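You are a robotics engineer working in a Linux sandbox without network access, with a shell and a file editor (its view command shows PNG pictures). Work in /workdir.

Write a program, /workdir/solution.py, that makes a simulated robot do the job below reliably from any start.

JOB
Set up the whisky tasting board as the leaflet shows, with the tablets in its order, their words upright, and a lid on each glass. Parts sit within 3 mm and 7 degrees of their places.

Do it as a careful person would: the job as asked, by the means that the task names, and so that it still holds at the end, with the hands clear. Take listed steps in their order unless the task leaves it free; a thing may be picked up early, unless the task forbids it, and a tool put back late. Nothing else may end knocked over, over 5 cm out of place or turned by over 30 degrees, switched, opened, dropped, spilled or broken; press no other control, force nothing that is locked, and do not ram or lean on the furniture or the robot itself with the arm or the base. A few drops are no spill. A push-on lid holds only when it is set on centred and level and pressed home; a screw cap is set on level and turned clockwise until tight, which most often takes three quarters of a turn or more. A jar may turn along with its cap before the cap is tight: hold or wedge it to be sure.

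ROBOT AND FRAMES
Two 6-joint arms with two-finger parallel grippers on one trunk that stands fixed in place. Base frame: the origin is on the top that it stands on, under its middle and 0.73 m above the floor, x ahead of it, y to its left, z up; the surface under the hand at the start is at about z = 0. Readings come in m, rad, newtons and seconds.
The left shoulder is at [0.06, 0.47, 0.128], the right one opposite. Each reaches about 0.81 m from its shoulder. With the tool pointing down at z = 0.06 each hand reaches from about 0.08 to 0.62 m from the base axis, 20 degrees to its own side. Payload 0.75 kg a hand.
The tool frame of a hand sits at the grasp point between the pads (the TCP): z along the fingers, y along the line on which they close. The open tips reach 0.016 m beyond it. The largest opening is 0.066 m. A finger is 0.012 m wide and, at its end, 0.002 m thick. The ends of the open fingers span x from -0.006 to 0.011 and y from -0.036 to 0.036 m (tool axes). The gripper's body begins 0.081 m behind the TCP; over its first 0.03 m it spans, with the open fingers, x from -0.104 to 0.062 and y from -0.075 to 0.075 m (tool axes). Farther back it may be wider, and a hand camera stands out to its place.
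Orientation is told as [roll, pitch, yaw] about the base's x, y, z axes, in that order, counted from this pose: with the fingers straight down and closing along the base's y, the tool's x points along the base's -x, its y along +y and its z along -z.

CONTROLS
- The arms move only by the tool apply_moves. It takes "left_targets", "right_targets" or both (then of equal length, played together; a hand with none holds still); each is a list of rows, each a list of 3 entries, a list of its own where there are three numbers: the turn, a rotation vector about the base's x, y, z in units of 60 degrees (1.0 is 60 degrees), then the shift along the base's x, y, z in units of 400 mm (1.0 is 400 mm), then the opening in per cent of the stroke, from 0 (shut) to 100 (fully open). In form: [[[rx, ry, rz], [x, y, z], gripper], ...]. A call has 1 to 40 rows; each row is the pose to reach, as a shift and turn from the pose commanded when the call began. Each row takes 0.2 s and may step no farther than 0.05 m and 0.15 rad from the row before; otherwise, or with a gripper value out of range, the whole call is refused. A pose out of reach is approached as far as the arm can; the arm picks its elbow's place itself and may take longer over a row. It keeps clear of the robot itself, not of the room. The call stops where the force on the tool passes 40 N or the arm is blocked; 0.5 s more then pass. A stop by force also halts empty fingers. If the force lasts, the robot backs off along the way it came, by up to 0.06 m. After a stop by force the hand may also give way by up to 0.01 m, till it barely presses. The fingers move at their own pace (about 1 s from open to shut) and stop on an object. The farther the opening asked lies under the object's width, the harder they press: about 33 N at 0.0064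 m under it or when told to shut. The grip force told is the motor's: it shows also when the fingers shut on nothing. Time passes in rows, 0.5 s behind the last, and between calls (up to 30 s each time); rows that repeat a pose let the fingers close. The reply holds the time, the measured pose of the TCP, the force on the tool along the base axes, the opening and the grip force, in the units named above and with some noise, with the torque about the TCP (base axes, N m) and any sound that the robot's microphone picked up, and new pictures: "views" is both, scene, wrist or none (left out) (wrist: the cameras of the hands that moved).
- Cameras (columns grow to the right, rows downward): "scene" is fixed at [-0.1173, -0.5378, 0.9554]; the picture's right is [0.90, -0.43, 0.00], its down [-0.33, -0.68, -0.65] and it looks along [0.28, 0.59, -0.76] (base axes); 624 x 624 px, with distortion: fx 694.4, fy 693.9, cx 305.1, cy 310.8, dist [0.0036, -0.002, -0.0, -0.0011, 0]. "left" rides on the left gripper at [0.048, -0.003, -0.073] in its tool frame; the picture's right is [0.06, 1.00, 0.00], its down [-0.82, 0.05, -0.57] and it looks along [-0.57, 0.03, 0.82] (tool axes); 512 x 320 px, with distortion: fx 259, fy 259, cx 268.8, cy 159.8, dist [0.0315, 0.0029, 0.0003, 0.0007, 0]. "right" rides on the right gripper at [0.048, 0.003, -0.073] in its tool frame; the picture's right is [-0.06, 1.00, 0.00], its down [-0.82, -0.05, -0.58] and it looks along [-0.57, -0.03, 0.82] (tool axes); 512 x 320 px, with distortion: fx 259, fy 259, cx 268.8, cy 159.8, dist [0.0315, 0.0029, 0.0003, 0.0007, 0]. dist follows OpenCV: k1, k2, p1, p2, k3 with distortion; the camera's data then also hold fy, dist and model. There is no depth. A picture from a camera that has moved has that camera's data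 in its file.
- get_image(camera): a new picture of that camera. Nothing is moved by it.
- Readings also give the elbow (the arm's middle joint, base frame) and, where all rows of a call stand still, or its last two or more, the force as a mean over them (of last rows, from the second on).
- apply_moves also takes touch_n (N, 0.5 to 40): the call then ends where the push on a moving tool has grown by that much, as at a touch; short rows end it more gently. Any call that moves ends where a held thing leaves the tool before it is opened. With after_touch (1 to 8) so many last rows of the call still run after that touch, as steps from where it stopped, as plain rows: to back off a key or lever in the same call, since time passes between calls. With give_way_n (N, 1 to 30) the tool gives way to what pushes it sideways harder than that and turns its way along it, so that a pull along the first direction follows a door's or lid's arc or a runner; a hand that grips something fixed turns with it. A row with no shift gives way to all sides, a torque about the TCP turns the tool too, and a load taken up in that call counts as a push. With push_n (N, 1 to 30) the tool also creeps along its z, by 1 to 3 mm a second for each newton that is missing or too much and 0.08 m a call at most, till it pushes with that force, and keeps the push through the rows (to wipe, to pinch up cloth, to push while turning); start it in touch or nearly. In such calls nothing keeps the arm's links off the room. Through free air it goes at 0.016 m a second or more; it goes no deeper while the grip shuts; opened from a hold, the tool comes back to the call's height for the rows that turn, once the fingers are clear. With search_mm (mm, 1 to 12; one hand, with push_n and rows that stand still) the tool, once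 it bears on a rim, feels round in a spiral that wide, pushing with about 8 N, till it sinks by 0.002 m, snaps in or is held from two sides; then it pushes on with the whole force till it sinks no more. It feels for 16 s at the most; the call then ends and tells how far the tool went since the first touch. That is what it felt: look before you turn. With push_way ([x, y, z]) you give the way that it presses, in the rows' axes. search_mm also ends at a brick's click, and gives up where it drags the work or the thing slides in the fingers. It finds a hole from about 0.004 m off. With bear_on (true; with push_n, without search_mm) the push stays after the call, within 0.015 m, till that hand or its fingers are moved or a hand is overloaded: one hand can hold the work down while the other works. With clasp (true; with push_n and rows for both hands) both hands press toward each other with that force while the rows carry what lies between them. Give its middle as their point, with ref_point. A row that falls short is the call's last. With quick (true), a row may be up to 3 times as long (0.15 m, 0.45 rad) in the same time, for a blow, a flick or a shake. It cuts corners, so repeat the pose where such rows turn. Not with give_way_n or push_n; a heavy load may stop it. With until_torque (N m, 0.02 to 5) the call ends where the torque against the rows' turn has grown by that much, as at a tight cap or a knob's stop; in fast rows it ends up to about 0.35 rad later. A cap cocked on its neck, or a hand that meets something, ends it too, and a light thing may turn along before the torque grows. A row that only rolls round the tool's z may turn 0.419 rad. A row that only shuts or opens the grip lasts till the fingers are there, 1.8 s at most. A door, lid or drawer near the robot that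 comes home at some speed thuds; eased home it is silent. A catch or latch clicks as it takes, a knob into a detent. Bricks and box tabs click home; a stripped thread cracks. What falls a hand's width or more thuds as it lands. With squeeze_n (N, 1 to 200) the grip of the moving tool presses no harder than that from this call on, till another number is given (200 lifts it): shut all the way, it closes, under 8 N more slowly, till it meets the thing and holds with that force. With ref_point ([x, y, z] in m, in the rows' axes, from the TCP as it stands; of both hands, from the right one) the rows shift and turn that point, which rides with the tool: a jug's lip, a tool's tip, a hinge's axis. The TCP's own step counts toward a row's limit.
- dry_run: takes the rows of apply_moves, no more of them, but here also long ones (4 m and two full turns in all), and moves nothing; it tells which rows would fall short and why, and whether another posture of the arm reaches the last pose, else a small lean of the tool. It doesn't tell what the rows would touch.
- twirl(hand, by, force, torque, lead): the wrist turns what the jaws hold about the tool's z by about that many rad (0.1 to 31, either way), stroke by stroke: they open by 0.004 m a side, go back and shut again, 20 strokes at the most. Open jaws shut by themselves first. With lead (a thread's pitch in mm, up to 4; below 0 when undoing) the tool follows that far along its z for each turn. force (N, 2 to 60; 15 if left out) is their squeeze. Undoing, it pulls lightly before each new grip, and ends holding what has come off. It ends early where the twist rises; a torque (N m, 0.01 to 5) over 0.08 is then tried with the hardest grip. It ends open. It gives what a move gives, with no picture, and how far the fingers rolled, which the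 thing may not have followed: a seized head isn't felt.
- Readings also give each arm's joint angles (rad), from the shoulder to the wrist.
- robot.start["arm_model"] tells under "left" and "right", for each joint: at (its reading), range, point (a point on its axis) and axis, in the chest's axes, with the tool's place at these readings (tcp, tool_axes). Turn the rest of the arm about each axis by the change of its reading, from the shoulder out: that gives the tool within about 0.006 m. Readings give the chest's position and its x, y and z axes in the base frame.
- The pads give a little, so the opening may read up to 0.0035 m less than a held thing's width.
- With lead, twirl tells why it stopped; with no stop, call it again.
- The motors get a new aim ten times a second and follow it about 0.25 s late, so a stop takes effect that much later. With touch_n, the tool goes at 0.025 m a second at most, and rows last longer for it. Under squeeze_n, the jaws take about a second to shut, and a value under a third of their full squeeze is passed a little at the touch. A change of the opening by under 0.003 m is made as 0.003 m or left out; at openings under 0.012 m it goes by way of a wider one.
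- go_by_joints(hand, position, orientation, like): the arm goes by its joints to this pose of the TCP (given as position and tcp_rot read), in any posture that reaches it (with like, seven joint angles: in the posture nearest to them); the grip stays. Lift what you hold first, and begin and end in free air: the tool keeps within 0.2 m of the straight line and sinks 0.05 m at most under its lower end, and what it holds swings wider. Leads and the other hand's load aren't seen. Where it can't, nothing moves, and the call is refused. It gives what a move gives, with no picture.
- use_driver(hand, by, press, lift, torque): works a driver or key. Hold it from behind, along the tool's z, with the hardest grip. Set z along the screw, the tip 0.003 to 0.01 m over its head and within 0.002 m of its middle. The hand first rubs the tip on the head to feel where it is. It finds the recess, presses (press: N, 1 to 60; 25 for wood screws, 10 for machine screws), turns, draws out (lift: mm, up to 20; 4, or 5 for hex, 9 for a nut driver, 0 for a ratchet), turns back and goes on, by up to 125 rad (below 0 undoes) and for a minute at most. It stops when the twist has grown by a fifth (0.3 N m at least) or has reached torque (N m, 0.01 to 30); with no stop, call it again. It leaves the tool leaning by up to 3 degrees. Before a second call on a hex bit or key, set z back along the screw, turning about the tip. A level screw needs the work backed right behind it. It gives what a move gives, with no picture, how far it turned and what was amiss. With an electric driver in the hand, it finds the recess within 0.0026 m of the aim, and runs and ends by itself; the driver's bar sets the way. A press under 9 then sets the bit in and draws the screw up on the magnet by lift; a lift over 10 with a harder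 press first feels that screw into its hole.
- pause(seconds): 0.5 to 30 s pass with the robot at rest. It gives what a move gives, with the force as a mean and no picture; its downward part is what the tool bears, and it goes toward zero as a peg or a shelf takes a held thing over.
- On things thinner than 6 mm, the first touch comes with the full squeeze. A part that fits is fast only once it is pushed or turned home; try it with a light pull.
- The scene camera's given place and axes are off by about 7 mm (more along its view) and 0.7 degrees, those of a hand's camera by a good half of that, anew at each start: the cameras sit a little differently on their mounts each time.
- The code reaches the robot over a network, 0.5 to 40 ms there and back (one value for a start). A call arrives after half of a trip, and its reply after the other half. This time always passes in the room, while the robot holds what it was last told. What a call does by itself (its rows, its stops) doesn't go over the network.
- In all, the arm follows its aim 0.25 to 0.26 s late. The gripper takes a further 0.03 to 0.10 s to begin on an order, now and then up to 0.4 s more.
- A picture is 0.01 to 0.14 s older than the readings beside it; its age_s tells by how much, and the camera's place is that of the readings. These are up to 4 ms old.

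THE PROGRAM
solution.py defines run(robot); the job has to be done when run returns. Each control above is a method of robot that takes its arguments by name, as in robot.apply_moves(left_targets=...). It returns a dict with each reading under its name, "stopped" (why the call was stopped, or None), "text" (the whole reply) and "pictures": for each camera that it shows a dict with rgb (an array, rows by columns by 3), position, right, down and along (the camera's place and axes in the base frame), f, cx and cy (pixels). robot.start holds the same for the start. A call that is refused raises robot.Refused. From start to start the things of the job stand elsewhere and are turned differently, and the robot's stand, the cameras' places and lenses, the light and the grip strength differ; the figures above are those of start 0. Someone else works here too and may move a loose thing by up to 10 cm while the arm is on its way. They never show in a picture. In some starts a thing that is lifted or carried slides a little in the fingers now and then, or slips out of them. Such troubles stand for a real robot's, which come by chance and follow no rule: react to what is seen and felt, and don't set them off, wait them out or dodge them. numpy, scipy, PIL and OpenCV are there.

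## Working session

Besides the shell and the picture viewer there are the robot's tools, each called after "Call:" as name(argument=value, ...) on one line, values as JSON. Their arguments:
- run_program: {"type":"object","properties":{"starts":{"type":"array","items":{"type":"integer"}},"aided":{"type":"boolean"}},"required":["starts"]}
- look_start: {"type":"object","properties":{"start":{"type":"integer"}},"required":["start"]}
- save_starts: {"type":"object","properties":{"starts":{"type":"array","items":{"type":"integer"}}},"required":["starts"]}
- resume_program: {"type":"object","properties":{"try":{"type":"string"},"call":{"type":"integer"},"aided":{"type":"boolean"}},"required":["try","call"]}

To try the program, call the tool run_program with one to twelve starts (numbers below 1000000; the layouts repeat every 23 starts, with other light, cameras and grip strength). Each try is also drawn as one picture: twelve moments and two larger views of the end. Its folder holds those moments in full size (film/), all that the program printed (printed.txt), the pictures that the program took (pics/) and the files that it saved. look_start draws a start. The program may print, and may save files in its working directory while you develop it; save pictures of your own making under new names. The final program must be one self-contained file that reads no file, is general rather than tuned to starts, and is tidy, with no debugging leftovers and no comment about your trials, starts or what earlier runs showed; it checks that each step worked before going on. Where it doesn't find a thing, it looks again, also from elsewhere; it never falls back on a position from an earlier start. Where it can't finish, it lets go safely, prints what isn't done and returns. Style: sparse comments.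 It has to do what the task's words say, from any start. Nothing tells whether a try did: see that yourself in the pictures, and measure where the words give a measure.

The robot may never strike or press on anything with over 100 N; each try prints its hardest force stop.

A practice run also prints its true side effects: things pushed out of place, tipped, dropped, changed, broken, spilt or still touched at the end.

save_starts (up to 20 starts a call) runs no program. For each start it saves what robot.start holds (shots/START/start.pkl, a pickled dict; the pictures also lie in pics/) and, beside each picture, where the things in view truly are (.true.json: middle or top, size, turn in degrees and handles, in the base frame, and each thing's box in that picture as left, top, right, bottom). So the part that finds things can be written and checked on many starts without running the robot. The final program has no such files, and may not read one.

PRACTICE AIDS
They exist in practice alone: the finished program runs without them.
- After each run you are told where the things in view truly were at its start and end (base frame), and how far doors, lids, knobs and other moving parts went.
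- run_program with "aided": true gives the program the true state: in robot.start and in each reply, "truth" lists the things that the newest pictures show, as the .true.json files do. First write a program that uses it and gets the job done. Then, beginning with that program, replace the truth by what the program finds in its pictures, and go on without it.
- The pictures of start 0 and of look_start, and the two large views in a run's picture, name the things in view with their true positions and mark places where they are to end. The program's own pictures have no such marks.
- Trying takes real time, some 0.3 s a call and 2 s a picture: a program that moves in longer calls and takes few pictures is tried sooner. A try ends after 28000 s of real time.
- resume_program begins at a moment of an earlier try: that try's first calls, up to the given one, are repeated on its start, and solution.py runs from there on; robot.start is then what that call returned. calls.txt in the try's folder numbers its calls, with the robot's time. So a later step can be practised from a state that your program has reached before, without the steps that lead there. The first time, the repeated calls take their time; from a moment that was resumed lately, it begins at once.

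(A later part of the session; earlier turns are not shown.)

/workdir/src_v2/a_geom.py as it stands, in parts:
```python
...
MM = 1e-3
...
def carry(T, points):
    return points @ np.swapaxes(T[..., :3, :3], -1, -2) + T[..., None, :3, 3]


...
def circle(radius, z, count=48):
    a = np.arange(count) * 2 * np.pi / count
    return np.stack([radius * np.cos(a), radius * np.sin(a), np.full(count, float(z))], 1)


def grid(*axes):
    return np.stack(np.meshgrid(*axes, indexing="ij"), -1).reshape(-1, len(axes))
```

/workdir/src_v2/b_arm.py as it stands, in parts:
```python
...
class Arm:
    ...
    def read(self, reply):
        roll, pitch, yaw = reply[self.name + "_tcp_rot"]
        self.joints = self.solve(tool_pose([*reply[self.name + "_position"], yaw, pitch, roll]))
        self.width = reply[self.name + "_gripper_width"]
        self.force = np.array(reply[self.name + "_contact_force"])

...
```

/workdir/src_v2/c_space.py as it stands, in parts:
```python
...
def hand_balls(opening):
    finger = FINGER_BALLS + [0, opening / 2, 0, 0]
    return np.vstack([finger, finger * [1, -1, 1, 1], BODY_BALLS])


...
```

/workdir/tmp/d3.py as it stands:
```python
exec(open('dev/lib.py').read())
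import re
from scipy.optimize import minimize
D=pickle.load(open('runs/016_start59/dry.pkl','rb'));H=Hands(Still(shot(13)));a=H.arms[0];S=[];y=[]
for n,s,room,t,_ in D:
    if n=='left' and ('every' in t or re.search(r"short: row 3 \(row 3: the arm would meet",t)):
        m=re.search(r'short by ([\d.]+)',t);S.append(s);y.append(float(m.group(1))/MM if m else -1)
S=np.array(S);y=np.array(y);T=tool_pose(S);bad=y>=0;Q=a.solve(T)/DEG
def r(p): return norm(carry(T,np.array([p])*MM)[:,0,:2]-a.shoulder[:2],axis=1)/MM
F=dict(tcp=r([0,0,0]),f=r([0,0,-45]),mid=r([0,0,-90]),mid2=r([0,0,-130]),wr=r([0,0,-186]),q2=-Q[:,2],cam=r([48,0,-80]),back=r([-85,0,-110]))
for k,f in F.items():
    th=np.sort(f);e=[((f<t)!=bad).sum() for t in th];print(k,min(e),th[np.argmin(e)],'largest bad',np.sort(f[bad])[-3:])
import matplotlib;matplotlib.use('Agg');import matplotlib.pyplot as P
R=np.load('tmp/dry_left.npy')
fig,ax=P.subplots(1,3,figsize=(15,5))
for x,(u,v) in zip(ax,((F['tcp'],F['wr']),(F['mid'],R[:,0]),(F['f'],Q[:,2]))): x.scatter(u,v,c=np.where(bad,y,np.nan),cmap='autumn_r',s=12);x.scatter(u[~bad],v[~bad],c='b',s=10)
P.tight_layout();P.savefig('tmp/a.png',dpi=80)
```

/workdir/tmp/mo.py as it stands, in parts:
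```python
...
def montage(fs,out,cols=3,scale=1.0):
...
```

View /workdir/tmp/a.png

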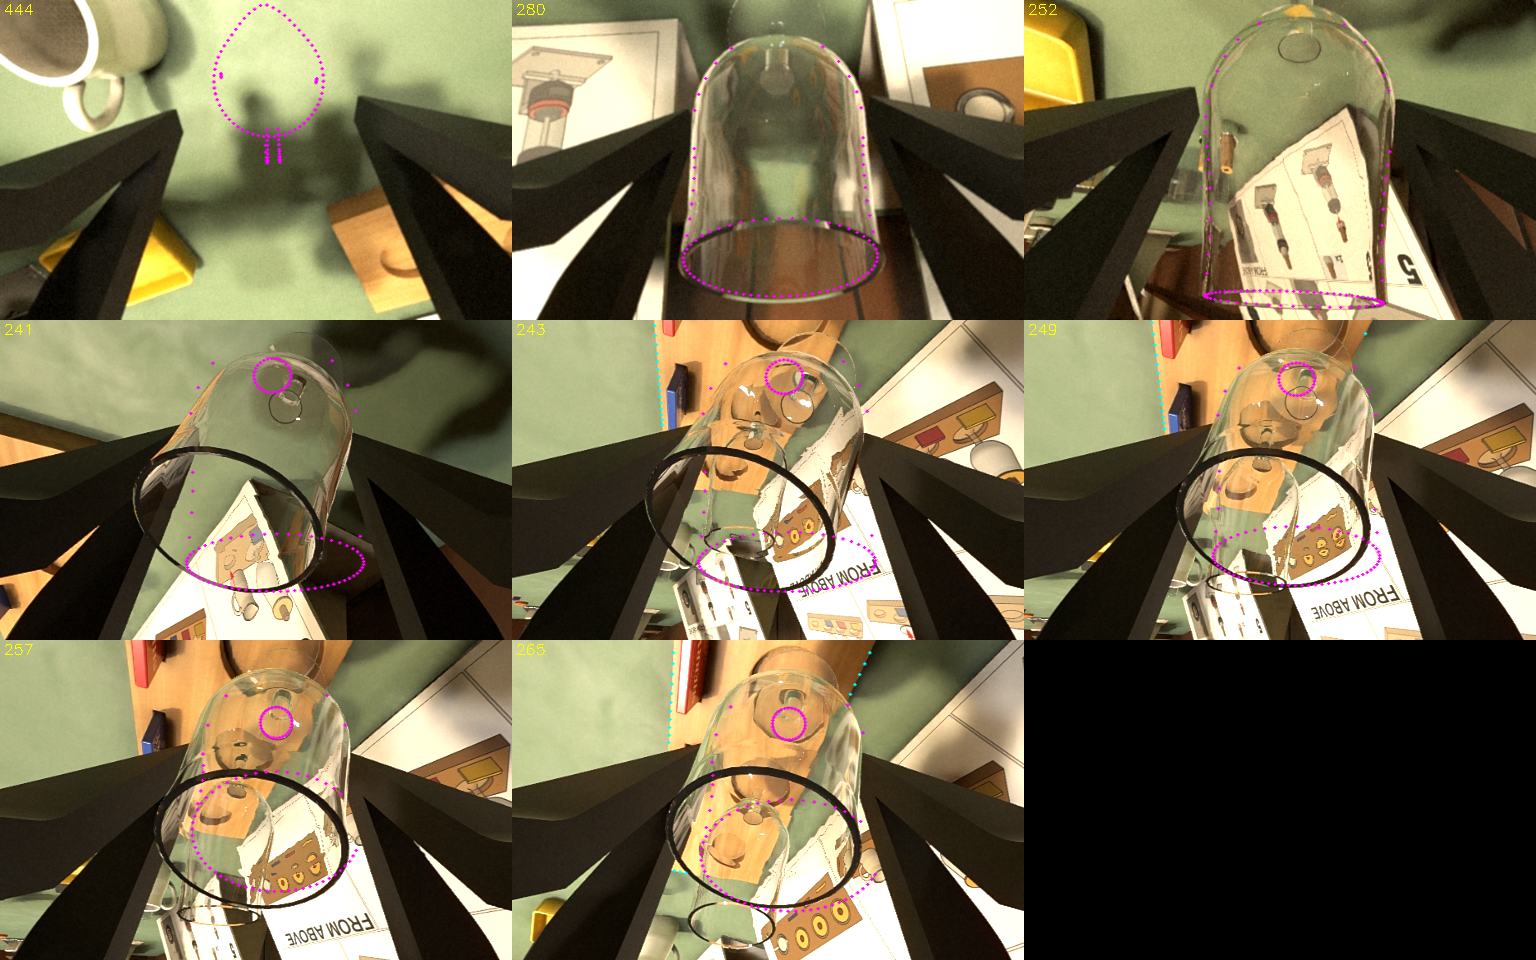

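```bash
cd /workdir && sed -i '/^def r(p)/,$d' tmp/d3.py && cat > tmp/d4.py <<'E'
exec(open('tmp/d3.py').read())
B=hand_balls(.05);P=carry(T,B[:,:3])-a.shoulder*[1,1,0];ims=[]
def px(p): return (int(220-p[1]*1000),int(250-p[0]*1000))
im=np.full((400,400,3),255,np.uint8)
for s,b,v in zip(S,bad,y): cv2.circle(im,px(s[:2]-a.shoulder[:2]),3,(0,int(max(0,200-v*8)),255) if b else (255,0,0),-1)
cv2.circle(im,px([0,0]),72,0);ims.append(im)
for lo,hi in((0,.04),(.04,.1),(.1,.2)):
    im=np.full((400,400,3),255,np.uint8)
    for p in P[~bad]:
        for q,r in zip(p,B[:,3]):
            if lo<q[2]<hi: cv2.circle(im,px(q),int(r*1000),(255,180,120),-1)
    cv2.circle(im,px([0,0]),72,0);cv2.circle(im,px([0,0]),105,0);ims.append(im)
montage(ims,'tmp/a.png',4)
# search ball on hand vs vertical capsule on base
from itertools import product
def feats():
    C=grid(np.arange(-90,91,15),np.arange(-75,76,15),np.arange(-190,21,15))*MM;W=carry(T,C)-a.shoulder*[1,1,0];out=[]
    for h in (0.02,0.05,0.08,0.13,.2):
        out.append(np.sqrt(W[...,0]**2+W[...,1]**2+np.maximum(W[...,2]-h,0)**2))
    return C,np.array(out)
C,F=feats();left=bad.copy()
for it in range(8):
    th=np.sort(F[:,~bad],1)[:,1];cover=((F<th[:,None])&left[None,:,None]).sum(1);h,c=np.unravel_index(cover.argmax(),cover.shape);left&=~(F[h,:,c]<th[h,c]);print(h,C[c]/MM,th[h,c]/MM,cover.max(),left.sum())
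E
python3 tmp/d4.py
```

```text
1 [-15. -15. -40.] 151.0794185967797 165 229
1 [  0.  45. -40.] 131.58790923431962 111 118
1 [  0.  45. -70.] 143.10001859464614 25 93
1 [  0. -45. -70.] 138.40551290292814 22 71
3 [-15. -15. -10.] 138.01338698546186 21 50
1 [15. 60.  5.] 99.09405705073264 12 38
0 [   0.  -15. -145.] 191.46641372940354 8 30
0 [ 30. -75. -25.] 102.04638088288854 5 25
```

View /workdir/tmp/a.png

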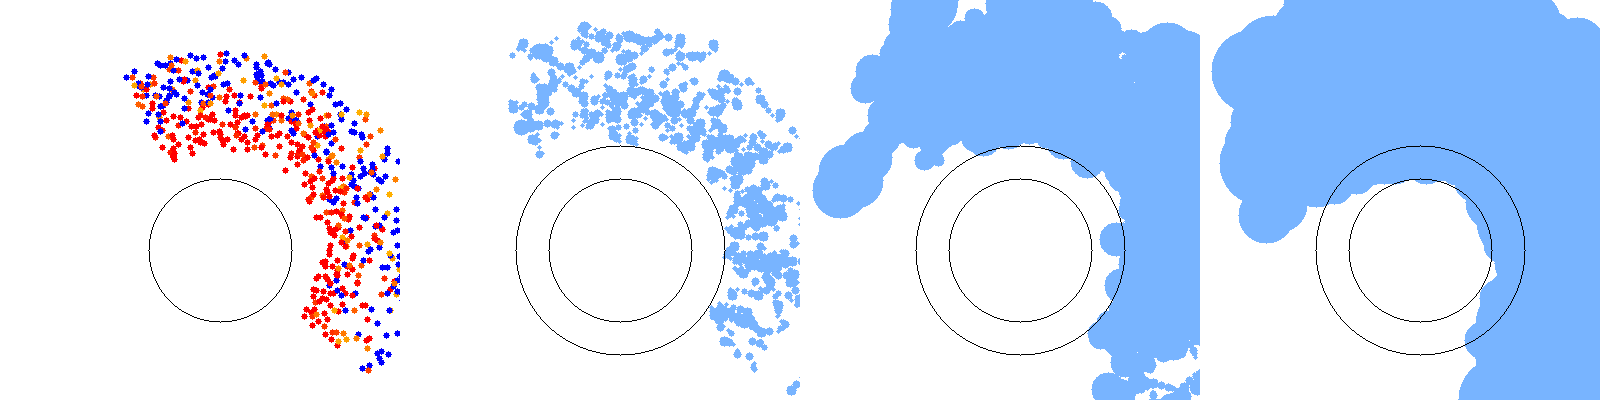

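```bash
cd /workdir && ls && wc -l src/*.py && cat src/a_geom.py src/b_arm.py src/c_space.py
```

```text
dev
exp
pics
runs
shots
solution.py
src
src_v1
src_v2
start0
tmp
  101 src/a_geom.py
  177 src/b_arm.py
  161 src/c_space.py
  263 src/d_view.py
  132 src/e_shapes.py
  136 src/f_calib.py
  221 src/g_scene.py
  101 src/h_motion.py
   69 src/i_plan.py
   96 src/j_lookout.py
  208 src/k_handling.py
  110 src/l_job.py
 1775 total
"""Sets up the whisky tasting board: tablets, glasses, lids and jug, in the leaflet's order."""
import copy
from collections import namedtuple
from itertools import permutations

import cv2
import numpy as np
from scipy.interpolate import BSpline, make_interp_spline
from scipy.optimize import least_squares
from scipy.spatial.transform import Rotation

MM = 1e-3
DEG = np.pi / 180
X, Y, Z = np.eye(3)
TOOL_DOWN = np.diag([-1.0, 1.0, -1.0])


class Trouble(Exception):
    """A step did not work out."""


# ---------------------------------------------------------------- geometry

def turn(axis, angle):
    angle = np.asarray(angle, float)
    i, j = (axis + 1) % 3, (axis + 2) % 3
    R = np.zeros(angle.shape + (3, 3))
    R[..., axis, axis] = 1
    R[..., i, i] = R[..., j, j] = np.cos(angle)
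    R[..., j, i] = np.sin(angle)
    R[..., i, j] = -np.sin(angle)
    return R


def frame(R=np.eye(3), p=np.zeros(3)):
    R, p = np.asarray(R, float), np.asarray(p, float)
    T = np.zeros(np.broadcast_shapes(R.shape[:-2], p.shape[:-1]) + (4, 4))
    T[..., :3, :3], T[..., :3, 3], T[..., 3, 3] = R, p, 1
    return T


def shift(p):
    return frame(p=p)


def upright(x, y, z=0.0, yaw=0.0):
    return frame(turn(2, yaw), [x, y, z])


def twist(v):
    """Pose from a rotation vector and a shift."""
    return frame(Rotation.from_rotvec(v[..., :3]).as_matrix(), v[..., 3:])


def untwist(T):
    return np.concatenate([Rotation.from_matrix(T[..., :3, :3]).as_rotvec(), T[..., :3, 3]], -1)


inverse = np.linalg.inv
norm = np.linalg.norm


def carry(T, points):
    return points @ np.swapaxes(T[..., :3, :3], -1, -2) + T[..., None, :3, 3]


def unit(v):
    return v / (norm(v, axis=-1, keepdims=True) + 1e-12)


def wrap(angle):
    return (angle + np.pi) % (2 * np.pi) - np.pi


def yaw_of(T):
    return np.arctan2(T[1, 0], T[0, 0])


def tilt_of(T):
    return np.arccos(np.clip(T[2, 2], -1, 1))


def gap(A, B):
    return norm(A[:2, 3] - B[:2, 3])


def tool_pose(state):
    """A state is x, y, z, yaw, pitch and roll of the tool."""
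    s = np.asarray(state, float)
    return frame(turn(2, s[..., 3]) @ turn(1, s[..., 4]) @ turn(0, s[..., 5]) @ TOOL_DOWN, s[..., :3])


def circle(radius, z, count=48):
    a = np.arange(count) * 2 * np.pi / count
    return np.stack([radius * np.cos(a), radius * np.sin(a), np.full(count, float(z))], 1)


def grid(*axes):
    return np.stack(np.meshgrid(*axes, indexing="ij"), -1).reshape(-1, len(axes))


# ---------------------------------------------------------------- the arms

KINK = 0.196
WRIST_TO_TOOL = np.array([[0.0, 0, 1], [0, 1, 0], [-1, 0, 0]])
JOINT_LOW = np.array([-170, -95, 30, -150, 12, -165]) * DEG
JOINT_HIGH = np.array([170, 66, 170, 150, 121, 165]) * DEG
FULL_OPENING = 66 * MM
DEAD_BAND = np.array([0.13, 0.9, 0.4, 0.2, 0.25, 0.2]) * DEG
SAG = np.array([0, -0.65, 0, 0, -0.5, 0]) * DEG
LIGHT_JOINTS = [0, 3, 4, 5]


class Arm:
    """Kinematics and motion of one arm. Poses are true ones: the readings plus the calibration."""

    def __init__(self, robot, name):
        self.robot, self.name = robot, name
        model = robot.start["arm_model"][name]
        points = np.array(model["point"] + [model["tcp"]])
        self.shoulder = points[1] + robot.start["chest position"]
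        self.upper, self.fore, self.hand = (norm(points[a] - points[b]) for a, b in ((1, 3), (3, 5), (5, 7)))
        self.seat, self.offsets, self.sense = np.eye(4), np.zeros(6), np.zeros(6)
        self.opening = FULL_OPENING
        foot = upright(*self.shoulder[:2])
        self.base = [Solid(foot, 0, 0.02, 0.105), Solid(foot, 0, 0.15, 0.072)]
        self.read(robot.start)
        self.command = self.forward(self.joints)
        picture = robot.start["pictures"][name]
        self.given_mount = inverse(self.command) @ camera_pose(picture)
        self.mount = self.given_mount

    def links(self, q):
        waist = turn(2, q[..., 0])
        elbow = self.shoulder + self.upper * (waist @ turn(1, q[..., 1] + KINK))[..., 2]
        corner = self.shoulder + self.upper * np.cos(KINK) * (waist @ turn(1, q[..., 1]))[..., 2]
        return corner, elbow, waist @ turn(1, q[..., 1] + q[..., 2] - np.pi / 2)

    def forward(self, q):
        _, elbow, fore = self.links(q)
        R = fore @ turn(0, q[..., 3]) @ turn(1, q[..., 4]) @ turn(0, q[..., 5]) @ WRIST_TO_TOOL
        return frame(R, elbow + self.fore * fore[..., 0] + self.hand * R[..., 2])

    def solve(self, T):
        d = T[..., :3, 3] - self.hand * T[..., :3, 2] - self.shoulder
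        a, b, c = self.upper, self.fore, norm(d, axis=-1)
        q = np.zeros(d.shape[:-1] + (6,))
        q[..., 0] = np.arctan2(d[..., 1], d[..., 0])
        lift = np.arccos(np.clip((a * a + c * c - b * b) / (2 * a * c), -1, 1))
        q[..., 1] = np.arccos(d[..., 2] / c) - lift - KINK
        q[..., 2] = np.pi + KINK - np.arccos(np.clip((a * a + b * b - c * c) / (2 * a * b), -1, 1))
        R = np.swapaxes(self.links(q)[2], -1, -2) @ T[..., :3, :3] @ WRIST_TO_TOOL.T
        q[..., 3] = np.arctan2(R[..., 1, 0], -R[..., 2, 0])
        q[..., 4] = np.arccos(np.clip(R[..., 0, 0], -1, 1))
        q[..., 5] = np.arctan2(R[..., 0, 1], R[..., 0, 2])
        return q

    def read(self, reply):
        roll, pitch, yaw = reply[self.name + "_tcp_rot"]
        self.joints = self.solve(tool_pose([*reply[self.name + "_position"], yaw, pitch, roll]))
        self.width = reply[self.name + "_gripper_width"]
        self.force = np.array(reply[self.name + "_contact_force"])

    def true_pose(self, joints):
        return self.seat @ self.forward(joints + self.offsets)

    def joints_for(self, T):
        return self.solve(inverse(self.seat) @ T) - self.offsets

    def true_links(self, joints):
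        """The shoulder, the back corner of the upper arm, the elbow and the wrist."""
        corner, elbow, fore = self.links(joints + self.offsets)
        spots = np.broadcast_arrays(self.shoulder, corner, elbow, elbow + self.fore * fore[..., 0])
        return carry(self.seat, np.stack(spots, -2))

    @property
    def pose(self):
        return self.true_pose(self.joints)

    @property
    def state(self):
        return self.state_of(self.pose)

    def state_of(self, T):
        R = T[..., :3, :3] @ TOOL_DOWN
        q = self.solve(T)
        yaw = np.arctan2(R[..., 1, 0], R[..., 0, 0])
        natural = q[..., 0] - q[..., 5]
        angles = [natural + wrap(yaw - natural), -np.arcsin(R[..., 2, 0]), np.arctan2(R[..., 2, 1], R[..., 2, 2])]
        return np.concatenate([T[..., :3, 3], np.stack(angles, -1)], -1)

    def send(self, commands, **options):
        """Plays commanded poses as rows; returns why the call was stopped, if it was."""
        steps, last = [], self.command
        for T in commands:
            rotation, move = Rotation.from_matrix(T[:3, :3] @ last[:3, :3].T).as_rotvec(), T[:3, 3] - last[:3, 3]
            count = int(max(norm(rotation) / 0.14, norm(move) / 0.045)) + 1
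            for k in np.arange(1, count + 1) / count:
                steps.append(frame(Rotation.from_rotvec(rotation * k).as_matrix() @ last[:3, :3], last[:3, 3] + move * k))
            last = T
        for first in range(0, len(steps), 40):
            part = np.array(steps[first:first + 40])
            turns = Rotation.from_matrix(part[:, :3, :3] @ self.command[:3, :3].T).as_rotvec() / (60 * DEG)
            shifts = (part[:, :3, 3] - self.command[:3, 3]) / 0.4
            grip = float(np.clip(100 * self.opening / FULL_OPENING, 0, 100))
            rows = [[r.round(7).tolist(), s.round(7).tolist(), grip] for r, s in zip(turns, shifts)]
            self.reply = reply = self.robot.apply_moves(**{self.name + "_targets": rows}, **options)
            self.read(reply)
            if reply["stopped"]:
                note("STOPPED", self.name, reply["stopped"])
                self.command = self.forward(self.joints)
                return reply["stopped"]
            self.command = part[-1]
        return None

    def glide(self, poses, **options):
        """Passes through true poses, leading each joint by what its weight and friction hold back."""
        path = self.joints_for(np.array(poses))
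        last, lead, commands = self.joints, self.solve(self.command) - self.joints, []
        for q in path:
            move = np.clip((q - last) / (0.25 * DEG), -1, 1)
            wanted = SAG + DEAD_BAND * np.sign(move)
            lead = lead + 0.7 * abs(move) * (wanted - lead)
            self.sense = self.sense + 0.7 * abs(move) * (np.sign(move) - self.sense)
            commands.append(self.forward(q + lead))
            last = q
        return self.send(commands, **options)

    def follow(self, states, room, pace):
        """Follows a way, slowly at its ends and where there is little room."""
        changes = np.diff(states, axis=0)
        steps = norm(changes * STRIDE, axis=1)
        done = np.cumsum(steps) - steps / 2
        speed = np.minimum(np.clip(room[1:], 8 * MM, pace), 4 * MM + 0.45 * np.minimum(done, steps.sum() - done))
        rows = np.r_[0, np.cumsum(np.maximum(steps / speed, norm(changes[:, 3:], axis=1) / 0.12) + 1e-6)]
        at = np.linspace(0, rows[-1], int(rows[-1]) + 2)[1:]
        return self.glide(tool_pose(np.stack([np.interp(at, rows, column) for column in states.T], 1)))

    def steer(self, point, way, ahead, aside, spin=0.0):
        """Moves a point of the hand a little. What goes aside is left to the waist and the wrist, which stick least."""
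        slopes = untwist(shift(-point) @ self.true_pose(self.joints + 1e-4 * np.eye(6)) @ inverse(self.pose) @ shift(point)).T / 1e-4
        weights = np.diag([1 / DEG, 1 / DEG, 10 / DEG, 20 / MM, 20 / MM, 20 / MM])
        weights[3:, 3:] -= 19.5 / MM * np.outer(way, way)
        change = np.linalg.lstsq(slopes, np.r_[0, 0, 0, way * ahead], 1e-3)[0]
        change[LIGHT_JOINTS] += np.linalg.lstsq(weights @ slopes[:, LIGHT_JOINTS], weights @ np.r_[0, 0, spin, aside], None)[0]
        sense = np.where(abs(change) > 0.015 * DEG, np.sign(change), self.sense)
        change, self.sense = change + 0.45 * DEAD_BAND * (sense - self.sense), sense
        return self.send([self.forward(self.solve(self.command) + change)])

    def slide(self, goal, step=5 * MM, **options):
        """Goes straight to a pose nearby."""
        start = self.pose
        rotation, move = Rotation.from_matrix(goal[:3, :3] @ start[:3, :3].T).as_rotvec(), goal[:3, 3] - start[:3, 3]
        count = int(max(norm(move) / step, norm(rotation) / 0.05)) + 1
        shares = np.arange(1, count + 1)[:, None] / count
        turns = Rotation.from_rotvec(rotation * shares).as_matrix()
        return self.glide(frame(turns @ start[:3, :3], start[:3, 3] + move * shares), **options)

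    def grip(self, opening, **options):
        self.opening = opening
        return self.send([self.command], **options)

    def look(self):
        self.send([self.command], views="wrist")
        return View(self, self.reply["pictures"][self.name])

    def solids(self):
        """What the other arm has to keep clear of."""
        shoulder, corner, elbow, wrist = self.true_links(self.joints)
        hand = Solid(self.pose @ shift([-0.025, 0, 0]), -0.16, 0.02, 0.06, (0.03, 0.02))
        return self.base + [rod(shoulder, corner, 0.05), rod(elbow, wrist, 0.05), hand]


def camera_pose(picture):
    axes = np.array([picture["right"], picture["down"], picture["along"]]).T
    return frame(Rotation.from_matrix(axes).as_matrix(), picture["position"])




# ---------------------------------------------------------------- free space

class Solid:
    """A box with rounded upright edges; without flat sides it is a cylinder."""

    def __init__(self, pose, low, high, radius=0.0, half=(0.0, 0.0)):
        self.pose, self.low, self.high, self.radius, self.half = pose, low, high, radius, half
        self.back = inverse(pose).astype(np.float32)
        ends = [(-h - radius, h + radius) for h in half]
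        corners = carry(pose, grid(*ends, (low, high)))
        self.bounds = corners.min(0), corners.max(0)

    def moved(self, T):
        return Solid(T @ self.pose, self.low, self.high, self.radius, self.half)

    def corners(self):
        rim = circle(self.radius, 0, 12)[:, None] + grid(*[(-h, h) for h in self.half], (self.low, self.high))
        return carry(self.pose, rim.reshape(-1, 3))

    def distance(self, points):
        x, y, z = self.back[:3, :3] @ points.T + self.back[:3, 3:]
        x, y = abs(x) - self.half[0], abs(y) - self.half[1]
        side = np.sqrt(np.maximum(x, 0) ** 2 + np.maximum(y, 0) ** 2) + np.minimum(np.maximum(x, y), 0) - self.radius
        end = np.maximum(self.low - z, z - self.high)
        return np.sqrt(np.maximum(side, 0) ** 2 + np.maximum(end, 0) ** 2) + np.minimum(np.maximum(side, end), 0)


def block(low, high):
    low, high = np.array(low, float), np.array(high, float)
    middle = (low + high) / 2
    return Solid(upright(*middle[:2]), low[2], high[2], half=(high - middle)[:2])


def rod(a, b, radius):
    z = unit(b - a)
    x = unit(np.cross(z, X if abs(z[0]) < 0.9 else Y))
    return Solid(frame(np.stack([x, np.cross(z, x), z], 1), a), -radius, norm(b - a) + radius, radius)


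def beads(first, last, count):
    """A row of balls, each as x, y, z and radius, from millimetres."""
    return np.linspace(first, last, count) * MM


FINGER_BALLS = np.vstack([
    beads((0, 1, 13, 2.8), (-22, 8, -48, 8), 7),
    beads((7, 1, 13, 2.8), (24, 24, -58, 12), 8),
    beads((26, 10, -64, 13), (-16, 18, -68, 15), 3),
])
BODY_BALLS = np.vstack([
    beads((12, -58, -97, 19), (12, 58, -97, 19), 6),
    beads((-14, -58, -97, 19), (-14, 58, -97, 19), 6),
    beads((48, -5, -76, 17), (48, 5, -88, 17), 2),
    beads((-50, 0, -112, 26), (-85, -6, -108, 28), 2),
    beads((-85, 6, -108, 28), (-85, 0, -135, 28), 2),
    beads((0, 0, -125, 40), (0, 0, -186, 42), 3),
])
LINK_SHARES = np.array([[0.5, 0.5, 0, 0], [0, 1, 0, 0]] + [[0, 0, 1 - k, k] for k in (0, 0.2, 0.4, 0.6, 0.8)])
LINK_RADII = np.array([35, 60, 40, 38, 38, 42, 42]) * MM
REACH_OUT = 50 * MM


def hand_balls(opening):
    finger = FINGER_BALLS + [0, opening / 2, 0, 0]
    return np.vstack([finger, finger * [1, -1, 1, 1], BODY_BALLS])


def ball_gaps(solids, centres, radii):
    """The free distance round each set of balls, up to REACH_OUT."""
    points = centres.reshape(-1, 3).astype(np.float32)
    radii = np.broadcast_to(radii, centres.shape[:-1]).ravel().astype(np.float32)
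    gaps = np.full(len(points), REACH_OUT, np.float32)
    reach = radii + np.float32(REACH_OUT)
    low, high = np.ascontiguousarray(points.T - reach), np.ascontiguousarray(points.T + reach)
    for solid in solids:
        (x0, y0, z0), (x1, y1, z1) = np.float32(solid.bounds)
        near = np.flatnonzero((low[2] < z1) & (low[0] < x1) & (low[1] < y1) & (high[0] > x0) & (high[1] > y0) & (high[2] > z0))
        if len(near):
            gaps[near] = np.minimum(gaps[near], solid.distance(points[near]) - radii[near])
    return gaps.reshape(centres.shape[:-1]).min(-1)


class Space:
    """Where one arm may be, with a given opening and load, among the given solids."""

    def __init__(self, arm, solids, opening, load=None):
        self.arm, self.solids = arm, solids
        self.balls = hand_balls(opening) if load is None else np.vstack([hand_balls(opening), load])

    def room(self, states):
        """Clearance of each state; it is negative where the joints can't reach."""
        states = np.asarray(states, float)
        flat = states.reshape(-1, 6)
        arm, T = self.arm, tool_pose(flat)
        q = arm.joints_for(T)
        q[:, 5] = q[:, 0] - flat[:, 3] + wrap(q[:, 5] - q[:, 0] + flat[:, 3])
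        slack = np.minimum(q - JOINT_LOW, JOINT_HIGH - q).min(-1) - 2 * DEG
        room = np.minimum(slack * 0.3 + 8 * MM, REACH_OUT)
        room[slack < 0] = slack[slack < 0] * 0.3 - 20 * MM
        ok = slack >= 0
        if ok.any():
            hand = ball_gaps(self.solids + arm.base, carry(T[ok], self.balls[:, :3]), self.balls[:, 3])
            links = ball_gaps(self.solids, LINK_SHARES @ arm.true_links(q[ok]), LINK_RADII)
            room[ok] = np.minimum(room[ok], np.minimum(hand, links))
        return room.reshape(states.shape[:-1])

    def polar(self, states):
        d = states[..., :2] - self.arm.shoulder[:2]
        return np.concatenate([np.stack([norm(d, axis=-1), np.arctan2(d[..., 1], d[..., 0])], -1), states[..., 2:]], -1)

    def unpolar(self, s):
        xy = self.arm.shoulder[:2] + s[..., :1] * np.stack([np.cos(s[..., 1]), np.sin(s[..., 1])], -1)
        return np.concatenate([xy, s[..., 2:]], -1)

    def route(self, start, goal, cruise=0.0, steady=False):
        """A smooth way between two states as (states, clearances), or None.

        It keeps the tool above cruise where it can; if steady, the pitch changes no more than it must.
        """
        rng = np.random.default_rng(0)
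        a, b = self.polar(start), self.polar(goal)
        ends = self.room([start, goal])
        far = norm(goal[:3] - start[:3])
        share = np.array([0, 0, 0.15, 0.5, 0.85, 1, 1])[:, None]
        mean = a + share * (b - a)
        mean[1:-1, 2] = np.maximum(mean[1:-1, 2], min(max(a[2], b[2], cruise), min(a[2], b[2]) + far))
        spread = np.array([0.03, 0.08, 0.05, 0.2, 0.03 if steady else 0.15, 0]) * np.array([0, 0.5, 1, 1.3, 1, 0.5, 0])[:, None]
        count = int(np.clip(20 + far / 0.015 + abs(b[3] - a[3]) / 0.2, 24, 56))
        best = np.inf, None, None
        for attempt in range(14):
            scale = np.array([0.3, 0.6, 1.0, 1.6])[np.arange(48) % 4, None, None] * (0.5 if best[1] is not None else 1)
            knots = mean + spread * scale * rng.normal(size=(48, 7, 6))
            knots[0] = mean
            ways = self.unpolar(spline(count) @ knots)
            room = self.room(ways)
            steps = norm(np.diff(ways, axis=1) * STRIDE, axis=-1)
            out = [norm((ways - end) * STRIDE, axis=-1) for end in (start, goal)]
            needed = np.minimum(np.minimum(ends[0] - 1.5 * MM + 0.08 * out[0], ends[1] - 1.5 * MM + 0.08 * out[1]), 10 * MM)
            wanted = np.minimum(np.minimum(ends[0] + 0.5 * out[0], ends[1] + 0.5 * out[1]), 35 * MM)
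            level = np.minimum(cruise, np.minimum(*(end[2] + 2 * norm(ways[..., :2] - end[:2], axis=-1) for end in (start, goal))))
            lack = np.maximum(needed - room, 0).max(1)
            cost = (steps.sum(1) + 40 * np.maximum(wanted - room, 0).mean(1) + 5 * np.maximum(wanted - room, 0).max(1)
                    + 10 * np.maximum(level - ways[..., 2], 0).mean(1) + (lack > 0) * (2 + 50 * lack))
            i = cost.argmin()
            mean = knots[i]
            if lack[i] == 0:
                gain, best = best[0] - cost[i], (cost[i], ways[i], room[i])
                if gain < 0.02 or cost[i] < 1.1 * steps[i].sum():
                    break
        return None if best[1] is None else best[1:]


STRIDE = np.array([1, 1, 1, 0.08, 0.15, 0.15])


def spline(count, knots=7):
    """Weights that turn knots into a smooth line from the first to the last."""
    ticks = np.r_[0, 0, np.linspace(0, 1, knots - 1), 1, 1]
    return BSpline(ticks, np.eye(knots), 2)(np.linspace(0, 1, count))
```

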